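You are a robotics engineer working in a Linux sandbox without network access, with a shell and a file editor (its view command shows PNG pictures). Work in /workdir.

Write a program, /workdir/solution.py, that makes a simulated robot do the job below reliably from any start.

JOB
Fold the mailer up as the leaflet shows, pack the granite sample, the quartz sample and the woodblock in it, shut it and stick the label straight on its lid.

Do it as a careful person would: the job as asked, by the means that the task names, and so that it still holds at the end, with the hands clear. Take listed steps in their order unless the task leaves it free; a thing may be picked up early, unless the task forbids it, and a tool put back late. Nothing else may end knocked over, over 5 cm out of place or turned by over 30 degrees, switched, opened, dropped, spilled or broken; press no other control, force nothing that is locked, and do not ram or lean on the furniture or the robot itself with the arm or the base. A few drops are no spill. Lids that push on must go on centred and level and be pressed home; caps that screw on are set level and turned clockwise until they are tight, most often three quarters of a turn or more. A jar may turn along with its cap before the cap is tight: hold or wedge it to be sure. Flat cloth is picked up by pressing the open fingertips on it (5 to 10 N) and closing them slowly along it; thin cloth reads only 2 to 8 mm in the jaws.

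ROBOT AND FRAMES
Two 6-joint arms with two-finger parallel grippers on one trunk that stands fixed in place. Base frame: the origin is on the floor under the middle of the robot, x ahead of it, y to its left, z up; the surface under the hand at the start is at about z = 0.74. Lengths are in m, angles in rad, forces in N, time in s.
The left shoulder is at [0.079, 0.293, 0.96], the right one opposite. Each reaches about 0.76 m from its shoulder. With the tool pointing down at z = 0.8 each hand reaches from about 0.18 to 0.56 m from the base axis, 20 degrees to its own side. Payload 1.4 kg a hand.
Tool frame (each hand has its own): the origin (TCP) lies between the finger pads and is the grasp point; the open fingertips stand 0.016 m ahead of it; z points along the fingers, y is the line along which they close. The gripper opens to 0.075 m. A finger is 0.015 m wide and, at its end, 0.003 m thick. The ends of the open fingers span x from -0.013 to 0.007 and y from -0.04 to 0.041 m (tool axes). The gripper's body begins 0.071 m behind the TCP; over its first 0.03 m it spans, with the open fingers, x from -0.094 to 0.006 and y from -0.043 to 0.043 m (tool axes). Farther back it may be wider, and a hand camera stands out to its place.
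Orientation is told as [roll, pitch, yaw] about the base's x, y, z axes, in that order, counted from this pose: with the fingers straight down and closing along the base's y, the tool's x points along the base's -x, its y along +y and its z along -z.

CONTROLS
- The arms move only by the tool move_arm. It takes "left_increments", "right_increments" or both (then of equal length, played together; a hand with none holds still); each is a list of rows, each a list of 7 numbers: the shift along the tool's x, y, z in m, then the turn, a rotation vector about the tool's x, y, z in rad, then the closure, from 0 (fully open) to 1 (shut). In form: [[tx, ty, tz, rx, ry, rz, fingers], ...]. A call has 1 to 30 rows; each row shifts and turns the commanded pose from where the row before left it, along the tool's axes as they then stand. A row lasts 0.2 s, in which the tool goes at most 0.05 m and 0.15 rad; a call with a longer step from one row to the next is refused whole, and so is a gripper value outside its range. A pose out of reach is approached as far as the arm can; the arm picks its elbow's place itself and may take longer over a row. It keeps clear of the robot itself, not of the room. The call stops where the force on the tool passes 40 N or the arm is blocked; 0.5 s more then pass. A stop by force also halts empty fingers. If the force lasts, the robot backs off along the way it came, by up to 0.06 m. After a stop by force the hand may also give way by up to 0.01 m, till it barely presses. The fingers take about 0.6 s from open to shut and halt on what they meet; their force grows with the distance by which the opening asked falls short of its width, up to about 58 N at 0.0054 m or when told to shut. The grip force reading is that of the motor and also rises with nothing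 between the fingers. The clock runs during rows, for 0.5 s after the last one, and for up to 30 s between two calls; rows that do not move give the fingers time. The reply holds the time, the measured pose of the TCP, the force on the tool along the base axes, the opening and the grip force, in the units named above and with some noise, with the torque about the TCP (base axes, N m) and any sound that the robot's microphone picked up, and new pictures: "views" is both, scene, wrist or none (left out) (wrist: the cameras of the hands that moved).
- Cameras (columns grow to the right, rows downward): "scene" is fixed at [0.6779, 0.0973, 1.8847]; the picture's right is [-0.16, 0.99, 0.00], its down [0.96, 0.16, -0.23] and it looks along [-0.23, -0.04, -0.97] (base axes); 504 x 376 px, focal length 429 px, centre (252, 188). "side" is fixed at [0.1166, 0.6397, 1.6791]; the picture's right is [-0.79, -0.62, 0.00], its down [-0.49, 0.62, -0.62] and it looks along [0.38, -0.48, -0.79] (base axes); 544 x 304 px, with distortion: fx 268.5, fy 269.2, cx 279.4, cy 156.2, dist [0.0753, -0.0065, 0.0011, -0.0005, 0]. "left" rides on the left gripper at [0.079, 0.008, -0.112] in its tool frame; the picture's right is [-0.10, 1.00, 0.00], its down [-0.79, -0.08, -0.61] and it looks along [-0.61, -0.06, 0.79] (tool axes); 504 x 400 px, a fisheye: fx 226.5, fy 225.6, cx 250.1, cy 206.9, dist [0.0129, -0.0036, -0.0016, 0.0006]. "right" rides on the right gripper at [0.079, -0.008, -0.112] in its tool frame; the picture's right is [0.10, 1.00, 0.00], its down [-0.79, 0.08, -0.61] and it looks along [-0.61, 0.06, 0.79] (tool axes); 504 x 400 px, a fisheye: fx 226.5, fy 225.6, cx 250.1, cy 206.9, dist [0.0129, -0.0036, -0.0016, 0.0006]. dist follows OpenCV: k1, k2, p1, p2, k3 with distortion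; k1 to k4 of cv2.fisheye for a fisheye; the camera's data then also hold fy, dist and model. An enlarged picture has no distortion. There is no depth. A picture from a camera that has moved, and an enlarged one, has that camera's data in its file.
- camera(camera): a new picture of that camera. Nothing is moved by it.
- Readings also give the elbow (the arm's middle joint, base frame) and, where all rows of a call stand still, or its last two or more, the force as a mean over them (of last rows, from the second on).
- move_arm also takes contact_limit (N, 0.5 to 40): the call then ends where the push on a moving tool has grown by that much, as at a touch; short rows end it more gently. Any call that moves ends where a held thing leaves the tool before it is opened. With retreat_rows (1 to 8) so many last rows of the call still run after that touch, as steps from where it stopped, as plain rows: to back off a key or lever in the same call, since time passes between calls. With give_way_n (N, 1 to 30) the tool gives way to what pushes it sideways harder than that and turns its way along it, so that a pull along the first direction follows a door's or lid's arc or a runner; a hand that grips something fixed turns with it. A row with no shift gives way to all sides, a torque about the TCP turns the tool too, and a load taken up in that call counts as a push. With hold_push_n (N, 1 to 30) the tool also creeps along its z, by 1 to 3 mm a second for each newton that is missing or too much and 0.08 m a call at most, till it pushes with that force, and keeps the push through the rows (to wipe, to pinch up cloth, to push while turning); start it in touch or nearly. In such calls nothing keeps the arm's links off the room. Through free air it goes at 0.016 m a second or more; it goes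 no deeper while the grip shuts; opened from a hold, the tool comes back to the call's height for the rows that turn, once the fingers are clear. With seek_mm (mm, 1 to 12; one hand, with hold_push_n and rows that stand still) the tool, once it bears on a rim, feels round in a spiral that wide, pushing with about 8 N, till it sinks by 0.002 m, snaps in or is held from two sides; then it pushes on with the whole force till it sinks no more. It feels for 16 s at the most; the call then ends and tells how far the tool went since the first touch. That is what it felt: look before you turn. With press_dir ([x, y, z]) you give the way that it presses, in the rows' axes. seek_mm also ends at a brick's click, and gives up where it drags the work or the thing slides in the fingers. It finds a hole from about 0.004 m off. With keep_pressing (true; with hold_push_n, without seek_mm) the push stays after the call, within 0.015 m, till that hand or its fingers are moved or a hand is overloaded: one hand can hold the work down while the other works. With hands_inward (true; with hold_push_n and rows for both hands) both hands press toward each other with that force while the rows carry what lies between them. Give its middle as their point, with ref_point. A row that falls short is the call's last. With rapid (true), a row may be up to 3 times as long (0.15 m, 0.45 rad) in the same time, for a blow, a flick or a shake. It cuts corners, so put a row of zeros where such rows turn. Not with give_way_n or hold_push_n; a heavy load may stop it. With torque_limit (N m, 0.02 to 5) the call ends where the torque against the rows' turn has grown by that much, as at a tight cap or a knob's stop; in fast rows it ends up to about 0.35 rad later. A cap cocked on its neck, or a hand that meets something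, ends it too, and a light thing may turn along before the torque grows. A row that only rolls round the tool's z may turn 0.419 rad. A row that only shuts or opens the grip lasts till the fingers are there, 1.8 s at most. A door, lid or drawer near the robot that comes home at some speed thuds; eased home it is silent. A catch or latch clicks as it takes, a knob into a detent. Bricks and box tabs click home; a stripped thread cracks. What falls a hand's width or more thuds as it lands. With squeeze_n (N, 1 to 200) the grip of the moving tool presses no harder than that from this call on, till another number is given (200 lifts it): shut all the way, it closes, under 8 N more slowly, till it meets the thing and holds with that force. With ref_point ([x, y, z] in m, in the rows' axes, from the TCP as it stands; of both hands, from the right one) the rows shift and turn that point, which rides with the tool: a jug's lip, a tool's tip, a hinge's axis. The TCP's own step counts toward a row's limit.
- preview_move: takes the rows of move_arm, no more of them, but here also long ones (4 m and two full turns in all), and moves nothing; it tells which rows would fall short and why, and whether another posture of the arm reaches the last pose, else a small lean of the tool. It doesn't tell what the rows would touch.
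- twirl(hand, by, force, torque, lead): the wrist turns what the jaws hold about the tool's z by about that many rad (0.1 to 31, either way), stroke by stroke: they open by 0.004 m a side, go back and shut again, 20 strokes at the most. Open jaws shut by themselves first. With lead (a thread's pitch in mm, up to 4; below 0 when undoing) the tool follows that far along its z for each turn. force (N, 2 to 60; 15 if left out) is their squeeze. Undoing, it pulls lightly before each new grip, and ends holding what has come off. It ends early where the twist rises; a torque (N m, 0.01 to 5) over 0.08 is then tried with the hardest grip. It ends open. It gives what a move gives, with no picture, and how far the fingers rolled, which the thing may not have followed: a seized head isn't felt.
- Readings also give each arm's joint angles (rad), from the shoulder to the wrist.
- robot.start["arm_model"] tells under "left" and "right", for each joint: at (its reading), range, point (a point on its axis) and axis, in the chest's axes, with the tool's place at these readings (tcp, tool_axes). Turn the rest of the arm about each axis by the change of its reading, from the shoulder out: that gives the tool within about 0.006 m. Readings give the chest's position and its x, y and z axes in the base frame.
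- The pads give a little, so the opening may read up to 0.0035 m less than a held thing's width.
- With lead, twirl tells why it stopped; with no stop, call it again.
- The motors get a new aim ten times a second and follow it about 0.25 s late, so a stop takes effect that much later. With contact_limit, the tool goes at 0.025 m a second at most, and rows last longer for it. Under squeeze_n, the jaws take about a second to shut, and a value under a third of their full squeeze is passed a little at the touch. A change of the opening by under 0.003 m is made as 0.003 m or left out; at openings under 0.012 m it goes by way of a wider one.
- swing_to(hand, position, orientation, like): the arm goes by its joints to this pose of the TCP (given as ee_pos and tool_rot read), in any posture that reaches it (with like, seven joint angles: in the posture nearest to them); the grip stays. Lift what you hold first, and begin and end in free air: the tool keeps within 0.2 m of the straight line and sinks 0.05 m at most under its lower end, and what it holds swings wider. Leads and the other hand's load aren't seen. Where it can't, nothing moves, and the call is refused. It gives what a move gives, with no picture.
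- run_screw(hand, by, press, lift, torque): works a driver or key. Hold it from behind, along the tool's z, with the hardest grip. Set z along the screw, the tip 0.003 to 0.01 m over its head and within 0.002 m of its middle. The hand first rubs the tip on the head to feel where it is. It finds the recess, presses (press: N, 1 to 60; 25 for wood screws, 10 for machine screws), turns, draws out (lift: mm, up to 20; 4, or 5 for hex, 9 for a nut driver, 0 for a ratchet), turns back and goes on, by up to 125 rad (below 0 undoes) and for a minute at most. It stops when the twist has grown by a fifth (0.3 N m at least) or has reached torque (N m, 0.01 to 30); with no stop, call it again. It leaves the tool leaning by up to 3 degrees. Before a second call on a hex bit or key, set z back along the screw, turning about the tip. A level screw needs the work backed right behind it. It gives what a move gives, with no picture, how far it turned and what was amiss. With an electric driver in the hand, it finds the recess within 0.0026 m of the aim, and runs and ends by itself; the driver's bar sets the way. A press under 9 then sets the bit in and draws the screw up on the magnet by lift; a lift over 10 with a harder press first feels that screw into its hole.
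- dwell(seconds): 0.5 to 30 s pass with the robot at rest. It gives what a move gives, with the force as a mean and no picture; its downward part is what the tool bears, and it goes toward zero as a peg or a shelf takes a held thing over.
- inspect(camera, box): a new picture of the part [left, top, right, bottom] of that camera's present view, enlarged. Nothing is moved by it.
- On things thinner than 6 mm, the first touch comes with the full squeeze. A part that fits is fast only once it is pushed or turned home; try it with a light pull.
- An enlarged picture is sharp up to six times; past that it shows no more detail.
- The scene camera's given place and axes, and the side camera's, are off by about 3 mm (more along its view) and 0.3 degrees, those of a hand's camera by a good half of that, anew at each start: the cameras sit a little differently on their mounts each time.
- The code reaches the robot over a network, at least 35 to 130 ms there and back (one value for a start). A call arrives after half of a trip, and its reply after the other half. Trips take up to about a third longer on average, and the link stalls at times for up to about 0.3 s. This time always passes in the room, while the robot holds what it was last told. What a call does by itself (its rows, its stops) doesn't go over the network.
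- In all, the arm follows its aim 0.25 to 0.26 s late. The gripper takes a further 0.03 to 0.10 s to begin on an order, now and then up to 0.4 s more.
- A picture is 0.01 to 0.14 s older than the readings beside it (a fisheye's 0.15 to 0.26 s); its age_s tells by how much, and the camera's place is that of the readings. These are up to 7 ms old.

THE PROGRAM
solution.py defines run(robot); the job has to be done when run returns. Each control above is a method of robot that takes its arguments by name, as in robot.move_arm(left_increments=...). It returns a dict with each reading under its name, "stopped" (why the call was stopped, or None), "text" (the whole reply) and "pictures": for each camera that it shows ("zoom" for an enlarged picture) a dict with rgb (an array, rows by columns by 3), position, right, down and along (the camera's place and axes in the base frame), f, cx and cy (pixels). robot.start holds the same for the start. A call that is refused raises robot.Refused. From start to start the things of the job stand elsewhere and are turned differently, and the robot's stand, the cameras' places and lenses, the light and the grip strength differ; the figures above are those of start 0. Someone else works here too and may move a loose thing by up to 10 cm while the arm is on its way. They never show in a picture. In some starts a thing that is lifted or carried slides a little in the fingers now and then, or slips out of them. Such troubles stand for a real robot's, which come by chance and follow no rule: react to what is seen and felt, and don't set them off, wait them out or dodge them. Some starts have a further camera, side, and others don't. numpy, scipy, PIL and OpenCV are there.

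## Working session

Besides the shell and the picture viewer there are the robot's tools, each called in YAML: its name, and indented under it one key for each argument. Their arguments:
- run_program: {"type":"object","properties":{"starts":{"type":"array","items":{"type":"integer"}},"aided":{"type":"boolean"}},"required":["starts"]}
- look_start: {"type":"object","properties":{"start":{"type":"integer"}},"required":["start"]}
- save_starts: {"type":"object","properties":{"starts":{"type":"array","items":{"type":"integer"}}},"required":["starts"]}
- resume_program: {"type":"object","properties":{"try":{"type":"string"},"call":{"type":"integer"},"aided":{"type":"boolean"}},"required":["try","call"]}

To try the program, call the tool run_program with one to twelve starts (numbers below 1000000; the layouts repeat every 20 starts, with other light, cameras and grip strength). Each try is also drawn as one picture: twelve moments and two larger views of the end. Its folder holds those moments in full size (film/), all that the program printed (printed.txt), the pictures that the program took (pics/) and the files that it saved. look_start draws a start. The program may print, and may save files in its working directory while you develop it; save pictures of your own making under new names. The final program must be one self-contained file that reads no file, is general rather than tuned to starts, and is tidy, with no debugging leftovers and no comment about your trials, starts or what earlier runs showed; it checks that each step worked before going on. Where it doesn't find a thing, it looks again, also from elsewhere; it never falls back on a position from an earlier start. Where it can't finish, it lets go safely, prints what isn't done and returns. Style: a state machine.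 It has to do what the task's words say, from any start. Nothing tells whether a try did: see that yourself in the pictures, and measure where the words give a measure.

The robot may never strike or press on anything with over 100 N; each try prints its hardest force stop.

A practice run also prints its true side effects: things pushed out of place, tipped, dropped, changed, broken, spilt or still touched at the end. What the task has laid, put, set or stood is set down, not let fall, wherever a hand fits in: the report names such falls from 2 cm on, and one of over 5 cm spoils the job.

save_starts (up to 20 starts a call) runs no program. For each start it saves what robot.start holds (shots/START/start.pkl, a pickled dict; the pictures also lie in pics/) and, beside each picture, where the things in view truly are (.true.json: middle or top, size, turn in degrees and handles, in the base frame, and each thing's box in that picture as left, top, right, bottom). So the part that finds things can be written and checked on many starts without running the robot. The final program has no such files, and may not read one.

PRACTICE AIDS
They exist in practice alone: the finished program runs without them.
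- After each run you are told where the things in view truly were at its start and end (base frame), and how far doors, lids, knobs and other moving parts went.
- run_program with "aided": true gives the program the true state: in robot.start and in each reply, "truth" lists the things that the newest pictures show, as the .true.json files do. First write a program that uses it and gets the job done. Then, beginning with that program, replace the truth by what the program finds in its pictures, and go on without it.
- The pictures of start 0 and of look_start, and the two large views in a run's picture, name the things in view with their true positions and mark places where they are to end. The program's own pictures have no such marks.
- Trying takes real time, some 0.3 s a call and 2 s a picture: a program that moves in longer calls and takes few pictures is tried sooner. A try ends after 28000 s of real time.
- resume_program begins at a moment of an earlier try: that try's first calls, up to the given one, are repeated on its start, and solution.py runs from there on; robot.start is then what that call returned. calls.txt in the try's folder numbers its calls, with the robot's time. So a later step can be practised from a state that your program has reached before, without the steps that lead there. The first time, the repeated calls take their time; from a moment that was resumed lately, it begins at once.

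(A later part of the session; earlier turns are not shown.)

```bash
cd /workdir; cat src/a_kin.py src/b_cam.py src/c_model.py src/d_track.py
```

```text
import math
import re

import cv2
import numpy as np
from scipy.spatial.transform import Rotation

DOWN = np.diag([-1.0, 1.0, -1.0])
EX, EY, EZ = np.eye(3)
SIDE = {"left": 1.0, "right": -1.0}
Q_LOW = np.array([-2.58309, -1.53589, 0.03491, -1.53589, 0.03491, -2.05949])
Q_HIGH = np.array([3.01942, 2.05949, 3.05433, 1.53589, 3.10669, 2.05949])
Q_ZERO = np.array([0, 0, math.pi / 2, 0, math.pi / 2, 0])


def unit(v):
    v = np.asarray(v, float)
    return v / np.linalg.norm(v)


def rot(axis, angle):
    x, y, z = axis
    c, s = math.cos(angle), math.sin(angle)
    k = 1 - c
    return np.array([[c + x * x * k, x * y * k - z * s, x * z * k + y * s],
                     [x * y * k + z * s, c + y * y * k, y * z * k - x * s],
                     [x * z * k - y * s, y * z * k + x * s, c + z * z * k]])


def rotvec(R):
    return Rotation.from_matrix(R).as_rotvec()


def from_rotvec(v):
    a = np.linalg.norm(v)
    return rot(v / a, a) if a > 1e-12 else np.eye(3)


def from_rpy(rpy):
    return Rotation.from_euler("xyz", rpy).as_matrix() @ DOWN


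def tool(heading, tilt=0.0, lean=0.0):
    """The tool pointing down with its bulk toward `heading`, tilted back from it and leaning to its right (degrees)."""
    return rot(EZ, math.radians(heading)) @ rot(EY, -math.radians(tilt)) @ rot(EX, math.radians(lean)) @ DOWN


def cos_sin(degrees):
    return math.cos(math.radians(degrees)), math.sin(math.radians(degrees))


def wrap(angle):
    return (angle + math.pi) % (2 * math.pi) - math.pi


def chain(hand, q):
    """Joint points, joint axes and the tool's pose (base frame) for six joint angles."""
    s = SIDE[hand]
    points = np.array([[0.06, 0, 0], [0.08, 0, 0], [0.08, 0, 0.264], [0.325, 0, 0.324],
                       [0.399, 0, 0.324], [0.4343, 0, 0.324], [0.5654, 0, 0.28]])
    axes = np.array([[0, 0, -s], [0, 1, 0], [0, 1, 0], [0, 1, 0], [0, 0, s], [-s, 0, 0]], float)
    R, p = np.eye(3), np.array([0.06, 0.3 * s, 0.96])
    P, A = [], []
    for j in range(6):
        P.append(p)
        A.append(R @ axes[j])
        R = R @ rot(axes[j], q[j] - Q_ZERO[j])
        p = p + R @ (points[j + 1] - points[j])
    return np.array(P), np.array(A), p, R @ np.array([[0, 0, 1.0], [0, 1, 0], [-1, 0, 0]])


def solve_arm(hand, p, R):
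    """The elbow-up joint angles for a tool pose, or None where the wrist is out of reach."""
    s = SIDE[hand]
    z = R[:, 2]
    w = p - 0.044 * R[:, 0] - 0.1664 * z - np.array([0.06, 0.3 * s, 0.96])
    turn = math.atan2(w[1], w[0])
    B = rot(EZ, -turn)
    w, z, y = B @ w, B @ z, B @ R[:, 1]
    pitch = math.atan2(-z[2], z[0])
    if pitch < -math.pi / 2:
        pitch += 2 * math.pi
    swing = math.asin(max(-1.0, min(1.0, z[1])))
    y = (rot(EY, pitch) @ rot(EZ, swing)).T @ y
    roll = math.atan2(y[2], y[1])
    x, h = w[0] - 0.02 - 0.074 * math.cos(pitch), w[2] + 0.074 * math.sin(pitch)
    upper, fore, d = 0.264, math.hypot(0.245, 0.06), math.hypot(x, h)
    c = (d * d - upper * upper - fore * fore) / (2 * upper * fore)
    if abs(c) > 1:
        return None
    bend = math.acos(c)
    q2 = math.atan2(x, h) - math.atan2(fore * math.sin(bend), upper + fore * c)
    q3 = bend + math.atan2(0.06, 0.245)
    q4 = pitch - q2 - (q3 - math.pi / 2)
    return np.array([-s * turn, q2, q3, q4, math.pi / 2 + s * swing, -s * roll])


def margin(hand, p, R):
    """How far (rad) the nearest joint stays from its stop at this pose; below 0 it is out of reach."""
    q = solve_arm(hand, p, R)
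    if q is None:
        return -9.0
    return float(min((q - Q_LOW).min(), (Q_HIGH - q).min(), q[2] - 0.3))


class Picture:
    """One camera picture with its projection."""

    def __init__(self, data):
        self.rgb = np.asarray(data["rgb"])
        self.position = np.array(data["position"], float)
        self.axes = np.array([data["right"], data["down"], data["along"]], float)
        self.f = np.array([data["f"], data.get("fy", data["f"])], float)
        self.centre = np.array([data["cx"], data["cy"]], float) - 0.5
        self.dist = np.array(data.get("dist", [0] * 5), float)
        self.model = data.get("model", "pinhole")

    def project(self, points):
        c = (np.asarray(points, float) - self.position) @ self.axes.T
        x, y, z = c[..., 0], c[..., 1], c[..., 2]
        k = self.dist
        if self.model == "fisheye":
            r = np.maximum(np.hypot(x, y), 1e-9)
            t = np.arctan2(r, z)
            t2 = t * t
            s = t * (1 + t2 * (k[0] + t2 * (k[1] + t2 * (k[2] + t2 * k[3])))) / r
            x, y = x * s, y * s
        else:
            z = np.maximum(z, 1e-3)
            x, y = x / z, y / z
            r2 = np.minimum(x * x + y * y, 4.0)
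            s = 1 + r2 * (k[0] + r2 * (k[1] + r2 * k[4]))
            x, y = (x * s + 2 * k[2] * x * y + k[3] * (r2 + 2 * x * x),
                    y * s + 2 * k[3] * x * y + k[2] * (r2 + 2 * y * y))
        return np.stack([x, y], -1) * self.f + self.centre

    def rays(self, pixels):
        n = (np.asarray(pixels, float).reshape(-1, 2) - self.centre) / self.f
        k = self.dist
        if self.model == "fisheye":
            d = np.maximum(np.hypot(n[:, 0], n[:, 1]), 1e-9)
            t = d.copy()
            for _ in range(8):
                t2 = t * t
                t = d / (1 + t2 * (k[0] + t2 * (k[1] + t2 * (k[2] + t2 * k[3]))))
            c = np.c_[n * (np.sin(t) / d)[:, None], np.cos(t)]
        else:
            n = cv2.undistortPoints(n[:, None], np.eye(3), k)[:, 0]
            c = np.c_[n, np.ones(len(n))]
        return c @ self.axes

    def on_level(self, pixels, z):
        r = self.rays(pixels)
        return self.position + r * ((z - self.position[2]) / r[:, 2])[:, None]

    def sample(self, points, image=None):
        uv = self.project(points).astype(np.float32)
        return cv2.remap(self.rgb if image is None else image, uv[..., 0], uv[..., 1], cv2.INTER_LINEAR)

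MM = 0.001
TABLE = 0.74
CARD = 3.0


def mirrored(half):
    return half + [(-u, v) for u, v in half[::-1] if u]


def cut_pattern():
    """The blank's panels: parent, a point on the crease, the way out from it, and the outline (mm, lying flat).

    u runs to the mailer's right, v from its front wall to its lid. Left and right are those of a person before it."""
    ear = [(99.8, 62.5), (151, 62.5), (155, 66.5), (155, 104), (130, 118.5), (99.8, 120.5)]
    panels = {
        "floor": (None, (0, 0), (0, 0), mirrored([(103.3, -59), (103.3, 59)])),
        "front": ("floor", (0, -59), (0, -1),
                  mirrored([(0, -111), (5.5, -112.5), (9.5, -116.5), (11, -122), (99.8, -122), (99.8, -59)])),
        "back": ("floor", (0, 59), (0, 1), mirrored([(99.8, 59), (99.8, 122)])),
        "lid": ("back", (0, 122), (0, 1), mirrored([(92, 122), (92, 236.4)])),
        "tuck": ("lid", (0, 236.4), (0, 1),
                 mirrored([(87.5, 236.4), (87.5, 272), (86, 280), (81, 287.5), (74, 292.5), (65, 294)]))}
    for side, s in (("left", -1), ("right", 1)):
        for name, parent, outline in (
                ("front ear", "front", [(u, -v) for u, v in ear]),
                ("back ear", "back", ear),
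                ("outer", "floor", [(103.3, -59), (110, -60.5), (166.3, -60.5), (166.3, 60.5), (110, 60.5), (103.3, 59)]),
                ("top", side + " outer", [(166.3, -56.5), (173.2, -56.5), (173.2, 56.5), (166.3, 56.5)]),
                ("inner", side + " top", [(173.2, -56.5), (234.5, -53.5), (234.5, -42), (237.5, -41), (237.5, -21),
                                          (234.5, -20), (234.5, 20), (237.5, 21), (237.5, 41), (234.5, 42),
                                          (234.5, 53.5), (173.2, 56.5)]),
                ("wing", "lid", [(92, 125), (100, 126.5), (110, 131), (120, 139), (130, 150), (138, 161),
                                 (146.5, 174), (146.5, 211.5), (92, 230)])):
            panels[side + " " + name] = (parent, (s * outline[0][0], 0), (s, 0), [(s * u, v) for u, v in outline])
    return panels


PANELS = cut_pattern()
NAMES = list(PANELS)
SLOTS = [[(a * u, b * v) for u, v in ((94.5, 18.5), (94.5, 43.5), (99.2, 43.5), (99.2, 18.5))]
         for a in (-1, 1) for b in (-1, 1)]


def pattern_map():
    """The flat blank as a picture of panel numbers, four pixels to the millimetre."""
    image = np.full((1800, 2000), 255, np.uint8)
    for number, outline in [(i, PANELS[n][3]) for i, n in enumerate(NAMES)] + [(255, s) for s in SLOTS]:
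        cv2.fillPoly(image, [np.round((np.array(outline) + (250, 140)) * 4).astype(np.int32)], number)
    return image


PATTERN = pattern_map()


def panel_at(uv):
    """The number of the panel at these places (mm) of the flat blank, 255 beside it."""
    ij = np.clip(np.nan_to_num(np.round((uv + (250, 140)) * 4)), 0, (1999, 1799)).astype(int)
    return PATTERN[ij[..., 1], ij[..., 0]]


def rim_samples(spacing=3.0):
    """Points along every panel's outline: panel number, place (mm) and outward direction."""
    out = []
    for number, outline in [(i, PANELS[n][3]) for i, n in enumerate(NAMES)] + [(0, s) for s in SLOTS]:
        corners = np.array(outline, float)
        for a, b in zip(corners, np.roll(corners, -1, 0)):
            length = np.linalg.norm(b - a)
            normal = np.array([b[1] - a[1], a[0] - b[0]]) / length
            if panel_at((a + b) / 2 - 0.8 * normal) != number:
                normal = -normal
            count = int(length / spacing - 0.4)
            out += [(number, *(a + (b - a) * (k + 1) / (count + 1)), *normal) for k in range(count)]
    out = np.array(out)
    return out[:, 0].astype(int), out[:, 1:3], out[:, 3:5]


RIM_PANEL, RIM_PLACE, RIM_OUT = rim_samples()


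def lineage(name):
    return [] if name == "floor" else lineage(PANELS[name][0]) + [name]


class Mailer:
    """Where the mailer's floor lies and how far (degrees) each panel is folded."""

    def __init__(self, p, R, angles=None):
        self.p, self.R = np.array(p, float), np.array(R, float)
        self.angles = dict.fromkeys(NAMES[1:], 0.0)
        self.angles.update(angles or {})

    @classmethod
    def lying(cls, x, y, yaw, angles=None):
        return cls((x, y, TABLE), rot(EZ, yaw), angles)

    @property
    def yaw(self):
        return math.atan2(self.R[1, 0], self.R[0, 0])

    def folded(self, angles):
        return Mailer(self.p, self.R, {**self.angles, **angles})

    def at(self, u, v, z):
        return self.p + self.R @ np.array([u, v, z]) * MM

    def frames(self):
        """For each panel the turn and shift that take its flat middle plane (m) into the base frame."""
        frames = {"floor": (self.R, self.at(0, 0, CARD / 2))}
        for name in NAMES[1:]:
            parent, crease, out, _ = PANELS[name]
            R, p = frames[parent]
            turned = R @ rot((out[1], -out[0], 0), math.radians(self.angles[name]))
            frames[name] = (turned, p + (R - turned)[:, :2] @ crease * MM)
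        return frames

    def covers(self, origin, rays):
        """Which panel each ray meets first (255 for none), and after what length."""
        nearest, depth = np.full(len(rays), 255), np.full(len(rays), np.inf)
        for number, (R, p) in enumerate(self.frames().values()):
            o, d = (origin - p) @ R / MM, rays @ R
            length = -o[2] / np.where(np.abs(d[:, 2]) < 1e-9, 1e-9, d[:, 2])
            hit = (panel_at(o[:2] + length[:, None] * d[:, :2]) == number) & (length > 0) & (length * MM < depth)
            nearest[hit], depth[hit] = number, length[hit] * MM
        return nearest, depth

WARMTH_GAP = 0.73


class View(Picture):
    """A picture with its pixels sorted into card (tone near 1) and table (tone near 0)."""

    def __init__(self, data):
        super().__init__(data)
        smooth = cv2.GaussianBlur(self.rgb.astype(np.float32), (0, 0), 0.9)
        warmth = np.log((smooth[..., 0] + 4) / (smooth[..., 2] + 4))
        levels = np.arange(-0.7, 1.0, 0.01)
        counts = np.histogram(warmth[smooth.max(-1) > 35], np.r_[levels, 1.0])[0].astype(np.float32)
        counts = np.sqrt(cv2.GaussianBlur(counts[None], (0, 0), 4)[0] + 1)
        table = levels[15 + np.argmax(counts[15:75] * counts[88:148])]
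        self.red = smooth[..., 0]
        self.tone = ((warmth - table) / WARMTH_GAP).astype(np.float32)
        self.tone[smooth.max(-1) < 14] = 0.5

    def read(self, image, pixels, outside=0.5):
        pixels = pixels.astype(np.float32)
        return cv2.remap(image, pixels[..., 0], pixels[..., 1], cv2.INTER_LINEAR, borderValue=outside)


def outline_points(view, mailer):
    """The points of the mailer's outline in this view: panel, place, pixel, and the picture's outward direction."""
    frames = list(mailer.frames().values())
    R, p = np.array([f[0] for f in frames])[RIM_PANEL], np.array([f[1] for f in frames])[RIM_PANEL]
    middle = p + np.einsum("nij,nj->ni", R[:, :, :2], RIM_PLACE) * MM
    out = np.einsum("nij,nj->ni", R[:, :, :2], RIM_OUT)
    sight = middle - view.position
    sight /= np.linalg.norm(sight, axis=1)[:, None]
    facing = np.einsum("ni,ni->n", R[:, :, 2], sight)
    points = middle - np.sign(facing)[:, None] * R[:, :, 2] * CARD / 2 * MM
    pixels = view.project(points)
    along = view.project(points + np.cross(R[:, :, 2], out) * MM) - pixels
    across = along[:, ::-1] * (1, -1) / np.maximum(np.linalg.norm(along, axis=1), 1e-9)[:, None]
    across *= np.sign(((view.project(points + out * MM) - pixels) * across).sum(1))[:, None]
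    height, width = view.red.shape
    keep = (np.abs(facing) > 0.15) & (sight @ view.axes[2] > 0.3)
    keep &= ((pixels > 4) & (pixels < (width - 5, height - 5))).all(1)
    for beyond in (1.0, 3.2):
        keep[keep] = mailer.covers(view.position, middle[keep] + out[keep] * beyond * MM - view.position)[0] == 255
    return RIM_PANEL[keep], points[keep], pixels[keep], across[keep]


def find_edges(view, pixels, across, reach):
    """How far (px) outward from each pixel the card gives way to the table; nan where it does not."""
    steps = np.arange(-reach - 4, reach + 8.0)
    line = pixels[:, None] + across[:, None] * steps[:, None]
    red, tone = view.read(view.red, line, 0), view.read(view.tone, line)
    n = len(steps) - 11
    drop = (red[:, 2:n + 4] - red[:, 4:n + 6]) / (red[:, 1:n + 3] + 10)
    before, here, after = drop[:, :-2], drop[:, 1:-1], drop[:, 2:]
    table = np.min([tone[:, 4 + k:4 + k + n] for k in range(1, 7)], 0) < 0.25
    good = (here >= before) & (here > after) & (here > 0.07) & (tone[:, 2:2 + n] > 0.72) & table
    place = steps[4:4 + n] + 0.5 * (before - after) / np.minimum(before - 2 * here + after, -1e-6)
    best = np.argmax(np.where(good, here / (1 + np.abs(place) / reach) ** 2, 0), 1)
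    rows = np.arange(len(pixels))
    return np.where(good[rows, best], place[rows, best], np.nan)


def fit_mailer(view, guess, doubt, loose=None, reaches=(24, 16, 10, 6, 4, 3, 3)):
    """Lays the mailer's outline on the picture's.

    doubt: the covariance of the guess's shift and turn; loose: how unsure some creases are (degrees).
    Returns the mailer, what the picture tells of its pose (6 x 6) and how many points of the outline agree."""
    loose = loose or {}
    prior = np.diag(np.r_[np.zeros(6), 1 / np.radians(list(loose.values())) ** 2])
    prior[:6, :6] = np.linalg.inv(doubt)
    x, mailer, told, agreeing = np.zeros(len(prior)), guess, np.zeros_like(prior), 0
    for reach in reaches:
        panel, points, pixels, across = outline_points(view, mailer)
        miss = find_edges(view, pixels, across, reach) if len(pixels) else np.zeros(0)
        seen = np.isfinite(miss)
        if seen.sum() < 12:
            return guess, np.zeros((6, 6)), 0
        panel, points, pixels, across, miss = panel[seen], points[seen], pixels[seen], across[seen], miss[seen]
        slope = np.stack([((view.project(points + e * 1e-5) - pixels) * across).sum(1) / 1e-5 for e in np.eye(3)], 1)
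        J = [*slope.T, *np.cross(points - mailer.p, slope).T]
        frames = mailer.frames()
        for name in loose:
            (R, p), (_, crease, out, _) = frames[name], PANELS[name]
            carried = np.array([name in lineage(n) for n in NAMES])[panel]
            J.append(carried * (np.cross(points - p - R[:, :2] @ crease * MM, slope) @ R @ (out[1], -out[0], 0)))
        J, step = np.array(J).T, np.zeros(len(x))
        for scale in np.geomspace(reach, max(reach / 6, 0.7), 5):
            weight = 1 / (1 + ((miss - J @ step) / scale) ** 2) ** 2
            told = J.T @ (J * weight[:, None]) / (2 * scale) ** 2
            step = np.linalg.solve(told + prior, J.T @ (weight * miss) / (2 * scale) ** 2 - prior @ x)
        x += step
        turn = from_rotvec(x[3:6])
        mailer = Mailer(guess.p + x[:3], turn @ guess.R,
                        {**guess.angles, **{n: guess.angles[n] + math.degrees(a) for n, a in zip(loose, x[6:])}})
        agreeing = int((np.abs(miss - J @ step) < 1.2).sum())
    if loose:
        told = told[:6, :6] - told[:6, 6:] @ np.linalg.solve((told + prior)[6:, 6:], told[6:, :6])
    return mailer, told, agreeing


def table_map(view, image, low, high, cell, z=TABLE):
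    """The picture laid out on a level plane: rows run along x, columns along y."""
    x, y = np.meshgrid(np.arange(low[0], high[0], cell), np.arange(low[1], high[1], cell), indexing="ij")
    return view.read(image, view.project(np.stack([x, y, np.full_like(x, z)], -1)))


def search_blank(view):
    """The flat blank anywhere on the table, or None."""
    cell, low, half = 0.005, np.array([-0.1, -0.6]), 0.32
    tone = table_map(view, view.tone, low, (1.0, 0.85), cell)
    evidence = (tone > 0.7).astype(np.float32) - (tone < 0.3)
    offsets = np.stack(np.meshgrid(*[np.arange(-half, half + 1e-6, cell)] * 2, indexing="ij"), -1) / MM
    best = (-np.inf,)
    for yaw in np.radians(np.arange(0, 360, 4)):
        inside = (panel_at(offsets @ rot(EZ, yaw)[:2, :2]) != 255).astype(np.float32)
        score = cv2.matchTemplate(evidence, 2 * inside - cv2.dilate(inside, np.ones((9, 9))), cv2.TM_CCORR)
        _, top, _, (j, i) = cv2.minMaxLoc(score)
        best = max(best, (top / inside.sum(), *(low + half + np.array([i, j]) * cell), yaw))
    mailer, _, agreeing = fit_mailer(view, Mailer.lying(*best[1:]), lying_doubt(0.01, 0.06), reaches=(6, 4, 3, 3))
    return Mailer.lying(*mailer.p[:2], mailer.yaw) if best[0] > 0.6 and agreeing > 120 else None


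def lying_doubt(shift, turn):
    return np.diag([shift, shift, 1e-5, 1e-5, 1e-5, turn]) ** 2


def near_edge(view):
    """The x of the table's edge before the robot."""
    cell, first = 0.001, 0.12
    tone = np.clip(table_map(view, view.tone, (first, -0.45), (0.42, 0.5), cell), -0.1, 0.45)
    step = np.percentile(tone[:-8] - tone[8:], 55, axis=1)
    weight = np.maximum(step - 0.6 * step.max(), 0) * (np.abs(np.arange(len(step)) - step.argmax()) < 10)
    return first + cell * (4 + weight @ np.arange(len(step)) / weight.sum())
```

```bash
cd /workdir; cat src/h_fold.py
```

```text
class Folding(Bench):
    """The states that make a tray of the blank. Each returns the name of the next one."""

    def survey(self):
        self.park(*SIDE)
        self.rig.overview()
        self.mailer = search_blank(self.rig.scene)
        if self.mailer is None:
            raise Trouble("the blank is not to be seen")
        return "calibrate"

    def calibrate(self):
        scene, shots = self.rig.overview(self.mailer.at(0, 47, 0), 0.33), []
        for hand, s in SIDE.items():
            x, y, _ = self.mailer.at(0, 47, 0) - SHOULDER[hand]
            bearing = np.clip(-s * math.degrees(math.atan2(y, x)), 0, 42)
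            for swing, heading, tilt, lean, far, z in (
                    (-10, -40, 10, 0, 0.32, 0.84), (0, -15, 30, -20, 0.46, 0.81), (5, 15, 10, 18, 0.38, 0.80),
                    (-10, 60, 30, 0, 0.41, 0.81), (16, 60, 8, -15, 0.35, 0.80), (0, 10, 20, 0, 0.33, 0.84)):
                out = np.array(cos_sin(-s * (bearing + swing))) * min(far, math.hypot(x, y) + 0.04)
                pose = tool(-s * (bearing + swing + heading), tilt, -s * lean)
                self.rig.go({hand: [dict(at=np.r_[SHOULDER[hand][:2] + out, z], tool=pose, gap=0.0)]}, rest=2)
                shots.append((hand, *self.rig.snap(hand)))
            self.park(hand)
        self.mailer, used = self.rig.calibrate(shots, scene, self.mailer)
        if used < 3:
            raise Trouble("the hand cameras do not find the blank")
        self.edge = near_edge(self.rig.place_scene(self.rig.scene))
        return "to_edge"

    def stroke(self, goal):
        """Slides and turns the flat blank to a pose close by, with a fingertip of each hand pressed on it."""
        start, turn = self.mailer, wrap(goal.yaw - self.mailer.yaw)
        count = math.ceil(max(abs(turn) / 0.06, np.linalg.norm(goal.p - start.p) / 0.012, 3))
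        poses = []
        for t in np.linspace(0, 1, count + 1):
            R = rot(EZ, start.yaw + turn * t)
            poses.append(Mailer(start.at(0, 47, 0) * (1 - t) + goal.at(0, 47, 0) * t - R[:, 1] * 47 * MM, R))
        spots = [(s * u, v) for s in (-1, 1) for u, v in ((140, 20), (75, 30), (70, 90), (65, 190))] + [(0, 200)]
        if start.angles["front"] < 5:
            spots += [(-75, -30), (75, -30), (-70, -90), (70, -90), (0, -85)]
        paths = [np.array([pose.at(u, v, CARD + 1) for pose in poses]) for u, v in spots]

        def merit(left, right):
            reach = max(np.linalg.norm(path - SHOULDER[hand], axis=1).max() for hand, path in zip(SIDE, (left, right)))
            nearest = min(left[:, 0].min(), right[:, 0].min()) - self.edge
            return min((left - right)[:, 1].min() - 0.14, 0.62 - reach, 2 * (nearest - 0.02))

        chosen = dict(zip(SIDE, max(((a, b) for a in paths for b in paths), key=lambda pair: merit(*pair))))
        ways = {}
        for hand, path in chosen.items():
            far = path[np.argmax(np.linalg.norm(path - SHOULDER[hand], axis=1))]
            R = tool(-15 * SIDE[hand], np.interp(np.linalg.norm((far - SHOULDER[hand])[:2]), (0.36, 0.6), (5, 38)))
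            ways[hand] = [dict(at=path[0] + 0.09 * EZ, tool=R, gap=0.0, pad=0), dict(at=path[0] + 0.014 * EZ)]
        self.rig.go(ways)
        for hand, path in chosen.items():
            ways[hand] = [dict(at=path[0], pace=0.004), dict(push=-5 * EZ, rows=2)]
            for before, at in zip(path, path[1:]):
                slide = at - before
                ways[hand].append(dict(at=at, push=2.5 * slide / (np.linalg.norm(slide) + 0.002) - 5 * EZ))
        self.rig.go(ways, rest=1)
        self.note("slid")
        for _ in range(3):
            short = {hand: (path[-1] - self.arms[hand].tip) * (1, 1, 0) for hand, path in chosen.items()}
            if max(map(np.linalg.norm, short.values())) < 0.004:
                break
            self.rig.go({hand: [dict(at=self.arms[hand].aim["at"] + 1.3 * short[hand], rows=2)] for hand in SIDE}, rest=1)
            self.note("slid")
        self.rig.go({hand: [dict(at=np.r_[arm.tip[:2], arm.aim["at"][2]], push=NO_PUSH, rows=2),
                            dict(at=arm.tip + 0.09 * EZ)] for hand, arm in self.arms.items()})
        self.mailer = goal

    def place(self, goal):
        for _ in range(3):
            self.stroke(goal)
            self.hand = "right"
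            self.observe("right")
            if abs(wrap(goal.yaw - self.mailer.yaw)) < 0.06 and np.linalg.norm(goal.p - self.mailer.p) < 0.008:
                break

    def to_edge(self):
        self.place(Mailer.lying(self.edge + 0.122 - np.clip(self.edge - 0.175, 0.016, 0.026), self.lane, -math.pi / 2))
        return "front_wall"

    def to_middle(self):
        self.place(Mailer.lying(0.395, self.lane, -math.pi / 2, self.mailer.angles))
        return "ears"

    def hold(self, u, v, push, pose):
        """The helper presses the floor down with its shut fingertips."""
        z = CARD + 6 * cos_sin(pose[1])[1]
        self.work(helper=land(u, v, z, push, over=self.aim_of(OTHER[self.hand])[2], tool=pose, gap=0, pad=0))
        self.note("hold")

    def pry(self, flap, inward, onward, top, pose=None, spin=0.0):
        """Lifts a flat panel's edge by the friction of an open finger's pad, far enough for a crease to keep some.

        With `spin` the hand, held as `pose`, turns along by that share of the panel's angle."""
        reach, outside = flap.length, flap.at(0, flap.length + 11)
        way = [dict(at=(*outside[:2], 14)), dict(at=(*outside[:2], -1), pace=4), dict(push=(0, 0, -4), rows=2),
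               dict(at=flap.at(0, reach + 5, 1.5), push=(0, 0, -2), rows=2),
               dict(at=flap.at(0, reach, 1.5), push=flap.push(0, 4, -2), rows=3),
               dict(push=flap.push(0, inward, -2), rows=3)]
        for a in sweep(0, top, 3)[1:]:
            way.append(dict(at=flap.at(a, reach - 6 * spin * (a / top) ** 2) - (0, 0, 1.5),
                            push=flap.push(a, inward, onward * min(1, 0.3 + a / 13))))
            if spin:
                way[-1]["tool"] = rot(EX, -math.radians(spin * a)) @ tool(*pose)
        self.work(way, rest=2)
        self.note("pried")
        self.work([dict(push=(0, 0, 0), rows=2), dict(at=flap.at(top, reach + 14), rows=2)], rest=2)

    def fold_over(self, flap, angle, poses, depth, need, last, press=0.0):
        """Takes a free edge onto the pad of an open finger, `depth` above its tip, and lays the panel over to `last`.

        The hand goes from the first of its two poses to the second; `need` is the push that the crease takes."""
        reach, under = flap.length, hand_up(poses[0]) * depth
        edge, beside = flap.at(angle, reach), flap.at(0, reach + 9)
        gaps = self.arms[self.hand].aim["gap"] / MM, 26
        way = [dict(at=(*beside[:2], edge[2] + 12)), dict(at=(*beside[:2], edge[2] - under[2]), pace=6),
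               dict(at=edge - under, tool=poses[0], push=flap.push(angle, 2, 0), pace=5), dict(rows=2)]
        for a in sweep(angle, 50, 5)[1:]:
            load = need * min(1, (a - angle) / 15)
            way.append(dict(at=flap.at(a, reach) - under, push=flap.push(a, 2 + 0.6 * load, load),
                            tool=blend(a, (30, 90), poses), gap=np.interp(a, (20, 60), gaps)))
        self.work(way)
        self.note("caught")
        way = [dict(at=flap.at(a, reach - 11, 1.5), push=flap.push(a, 0, 1.2 * need), tool=blend(a, (30, 90), poses), gap=26)
               for a in sweep(60, last, 9)]
        self.work(way, rest=2)
        self.note("folded")
        if press:
            self.work([dict(push=flap.push(last, 0, press), rows=3)])
            self.rig.wait(15)
        way = [dict(at=flap.at(a, reach - 11, 1.5), push=(0, 0, 0), gap=np.interp(a, (80, 120), (45, 26)))
               for a in sweep(last, 70, 16)]
        self.work(way + [dict(at=(*flap.at(70, reach - 11)[:2], reach + 32))], rest=2)

    def front_wall(self):
        """The front wall, which stands out over the table's edge, is taken from below and bent well over."""
        self.hand = "right"
        lean = np.interp(self.mailer.at(40, -122, 0)[0], (0.175, 0.225), (8, 19))
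        self.work([dict(at=(40, -105, 70), tool=(92, 2, 0), pad=1, gap=75), dict(at=(40, -110, 22), tool=(92, 2, -lean))],
                  [dict(at=(-3, 30, 60), tool=(-52, 28, -26), gap=0, pad=0)], rest=2)
        self.observe(self.hand)
        self.hold(-3, 30, 19, (-52, 28, -26))
        self.fold_over(Flap((40, -59, 1.5), (0, -1, 0), 63), 0, [(92, 2, -lean), (90, 35, -18)],
                       min(16, 75 * cos_sin(lean)[1] - 3.5), 3.5, 148, 7.5)
        self.observe(self.hand, {"front": 88})
        self.work(helper=self.lift_off("left"))
        if self.mailer.angles["front"] < 70:
            raise Trouble("the front wall does not stand")
        return "to_middle"

    def ears(self):
        for self.hand in ("right", "left"):
            self.work([dict(at=(150, -70, 100), tool=(-30, 25, 10), gap=0, pad=0)],
                      [dict(at=(-60, 25, 110), tool=(-95, 38, 0), gap=0, pad=0)], rest=2)
            self.observe(self.hand, {"front": self.mailer.angles["front"]})
            self.hold(-60, 25, 18, (-95, 38, 0))
            self.front_ear()
            self.back_ear()
            if self.hand == "left":
                self.nudge_front()
            self.work(self.lift_off(self.hand), self.lift_off(OTHER[self.hand]))
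        return "sides"

    def sides(self):
        for self.hand in ("right", "left"):
            self.work([dict(at=(245, 0, 140), tool=(-18, 8, 8), pad=-1, gap=70)],
                      [dict(at=(-50, 8, 140), tool=(-35, 20, -8), gap=0, pad=0)])
            self.hold(-50, 8, 16, (-35, 20, -8))
            self.side()
            self.work(helper=self.lift_off(OTHER[self.hand], 140))
        return "back_wall"

    def front_ear(self):
        """The shut fingertips swing the ear round, low down so that the soft wall is hardly pushed."""
        name, wall = self.hand + " front ear", Flap((99.8, -59, 1.5), (0, -1, 0), 63)
        angle = self.mailer.angles["front"]
        flap = Flap(wall.at(angle, 17), (1, 0, 0), 55, wall.along(angle + 90))

        def finger(a, behind=3.5):
            return dict(at=flap.at(a, 42, behind), tool=blend(a, (0, 156), [(-62, 30, 24), (58, 20, 24)]))

        first = finger(0, 16)
        way = [dict(first, at=first["at"] + (0, 0, 70)), first]
        self.work(way + [dict(finger(a), push=flap.push(a, 0, 1.3)) for a in sweep(0, 156, 12)], rest=3)
        self.note("ear folded")
        way = [dict(finger(a), push=(0, 0, 0)) for a in sweep(156, 65, 24)]
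        self.work(way + [dict(at=finger(65)["at"] + (10, 0, 75))], rest=2)
        self.observe(self.hand, {name: 82, "front": angle})

    def nudge_front(self):
        """Folding its ears leaves the front wall leaning out; it is held upright for a while."""
        self.work([dict(at=(60, -92, 95), tool=(35, 20, 0), gap=0, pad=0), dict(at=(60, -92, 45)),
                   dict(at=(60, -70, 45), push=(0, 1.2, 0), pace=4)], rest=2)
        self.note("nudged")
        self.rig.wait(10)
        self.work([dict(at=(60, -90, 45), push=(0, 0, 0), pace=4), dict(at=(60, -90, 90)), dict(at=(130, -70, 100))], rest=2)
        self.observe(self.hand, {"front": 86})

    def back_ear(self):
        name, flap = self.hand + " back ear", Flap((99.8, 85, 1.5), (1, 0, 0), 55.2)
        self.work([dict(at=(166, 85, 90), tool=(-15, 17, 8), pad=-1, gap=50), dict(at=(166, 85, 50))], rest=2)
        self.observe(self.hand)
        for inward in (4, 6):
            self.pry(flap, inward, 0.9, 42)
            self.observe(self.hand, {name: 16})
            if self.mailer.angles[name] > 7:
                break
        else:
            raise Trouble(f"the {name} does not come up")
        angle = self.mailer.angles[name]
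        self.fold_over(flap, angle, [(0, 27, 20), (0, 27, 8)], min(15, flap.at(angle, 55)[2] - 3), 0.9, 158)
        self.observe(self.hand, {name: 84})

    def side(self):
        outer, top, pose = self.hand + " outer", self.hand + " top", (-18, 8, 8)
        flap = Flap((103.3, 0, 1.5), (1, 0, 0), 131.2)
        self.work([dict(at=(245, 0, 50))], rest=2)
        self.observe(self.hand)
        for inward in (5, 6):
            self.pry(flap, inward, 0.75, 42, pose, 0.8)
            self.observe(self.hand, {outer: 4, top: 18})
            bend = self.mailer.angles[top] + self.mailer.angles[self.hand + " inner"]
            u, _, z = self.side_point(self.mailer.angles[outer], bend, 68) - flap.crease
            if z > 6:
                break
        else:
            raise Trouble(f"the {self.hand} side does not come up")
        self.fold_over(Flap(flap.crease, flap.out, math.hypot(u, z) - 1), math.degrees(math.atan2(z, u)),
                       [(0, 24, 25), (0, 24, 14)], min(15, z - 1.5), 0.7, 102 + bend / 2)
        self.observe(self.hand, {outer: 45, top: self.mailer.angles[top]})

    @staticmethod
    def side_point(outer, bend, radius, behind=0.0, v=0.0):
        """A place on a side's inner wall, for the outer wall's angle and the bend at its top."""
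        crease = Flap((103.3, v, 1.5), (1, 0, 0), 63).at(outer, 63)
        strip = Flap(crease, (1, 0, 0), 6.9).at(outer + min(bend, 90), 6.9)
        return Flap(strip, (1, 0, 0), 61.3).at(outer + bend, radius - 6.9, behind)

    def back_wall(self):
        self.hand = "right"
        wall = Flap((99.8, 59, 1.5), (0, 1, 0), 63)

        def grip(angle, force=0.0):
            tilt, splay = np.interp(angle, (0, 85), (14, 45)), np.interp(angle, (0, 25, 60, 90), (7, 12, 12, 2))
            lean = splay * cos_sin(angle)[0] / cos_sin(tilt)[0]
            pose = splay * cos_sin(angle)[1] - lean * cos_sin(tilt)[1], tilt, lean
            return dict(at=wall.at(angle, 45, -44) - 5 * hand_up(pose) + (0.75 * splay, 0, 0), tool=pose,
                        push=wall.push(angle + 44, 0, force))

        first = grip(0)
        self.work([dict(first, at=first["at"] + (0, -20, 70), gap=34, pad=0)],
                  [dict(at=(45, -15, 130), tool=(-10, 24, -26), gap=0, pad=0)], rest=2)
        self.observe(self.hand, {"right back ear": self.mailer.angles["right back ear"]})
        self.hold(45, -15, 20, (-10, 24, -26))
        self.work([dict(first, pace=12)])
        self.work([dict(gap=0, rows=5)], rest=2, squeeze_n=2)
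        self.note("gripped")
        force, marks = 6.5, (0, 30, 55, 75, 92, 92, 92)
        for begin, end in zip(marks, marks[1:]):
            way = [grip(a, force) for a in sweep(begin, end, 5)]
            self.work(way, [dict(push=(0, -0.7 * point["push"][1], -20)) for point in way], rest=1)
            self.note("cranked")
            lag = (way[-1]["at"] - self.place_of(self.hand)) @ wall.along(end + 134)
            if end > 90 and lag < 5:
                break
            force = min(force + 0.2 * lag, 12)
        else:
            raise Trouble("the back wall does not stand up")
        self.work([dict(push=(0, 0, -9), rows=4)], [dict(push=(0, 0, -20), rows=4)], rest=2)
        self.note("pressed")
        self.mailer = self.mailer.folded({"back": 90})
        self.work(helper=[dict(push=(0, 0, 0)), dict(at=(25, -28, 70)), dict(at=(-30, -50, 140))])
        self.note("held", ("right", "left", "side"))
        return "first_side"

    def roll(self):
        """Stands a side up and rolls its inner wall in, until the tabs sit in the floor's slots."""
        outer, top, v = self.hand + " outer", self.hand + " top", -12
        self.work([dict(at=(190, v, 150), tool=(14, 28, 0), pad=1, gap=70)], rest=2)
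        self.observe(self.hand, {outer: self.mailer.angles[outer]})
        first, bend = self.mailer.angles[outer], self.mailer.angles[top] + self.mailer.angles[self.hand + " inner"]
        beside = self.side_point(first, bend, 71, 0, v)[0] + 24
        way = [dict(at=(beside, v, 150)), dict(at=(beside, v, self.side_point(first, bend, 46)[2]))]
        way += [dict(at=self.side_point(a, bend, 52, 5, v), push=(-1, 0, 0)) for a in sweep(first, 90, 8)]
        self.work(way, rest=1)
        self.note("stood")

        def finger(b):
            at, (c, s) = self.side_point(90, b, np.interp(b, (85, 135), (49, 58)), 3, v), cos_sin(b)
            return dict(at=at, gap=min(75, np.interp(b, (125, 160), (125, 112)) - at[0]), push=(-1.6 * c, 0, -1.6 * s),
                        tool=(np.interp(b, (120, 160), (14, 0)), 28, np.interp(b, (50, 85, 115, 160), (0, -9, -9, 0))))

        self.work([finger(b) for b in sweep(bend, 172, 6)] + [dict(at=(98, v, 22), pad=0, gap=22, push=(0, 0, 0), rows=3)], rest=1)
        self.note("rolled")
        clicks = self.rig.clicks
        self.work([dict(at=(99, v, 20), gap=14, push=(0, 0, -3)), dict(rows=2), dict(at=(99, v, 17), gap=8.3, push=(0, 0, -6)),
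                   dict(at=(99, v, 14), rows=3), dict(at=(99, v, 11), push=(0, 0, -13), rows=3)], rest=2)
        self.note("pinched")
        u = self.place_of(self.hand)[0]
        self.work([dict(gap=12), dict(rows=2), dict(gap=30, push=(0, 0, 0), rows=2), dict(at=(u, -20, 88))])
        self.press_on(self.hand, (u - 2.5, -14, 70), 15, (12, 32, 0))
        self.note("seated")
        if self.rig.clicks == clicks:
            raise Trouble(f"the {self.hand} side's tabs do not click home")
        self.mailer = self.mailer.folded({outer: 90, top: 85, self.hand + " inner": 95})

    def first_side(self):
        self.hand = "left"
        self.roll()
        self.work([dict(push=(0, 0, -12))], [dict(push=(0, 0, 0), rows=2)])
        self.work(helper=[dict(gap=34, rows=3), dict(at=(-99.8, -30, 150))])
        self.note("released", ("right", "side"))
        return "second_side"

    def second_side(self):
        self.hand = "right"
        self.roll()
        self.work(self.lift_off("right"), self.lift_off("left"), rest=2)
        return "pack"
```

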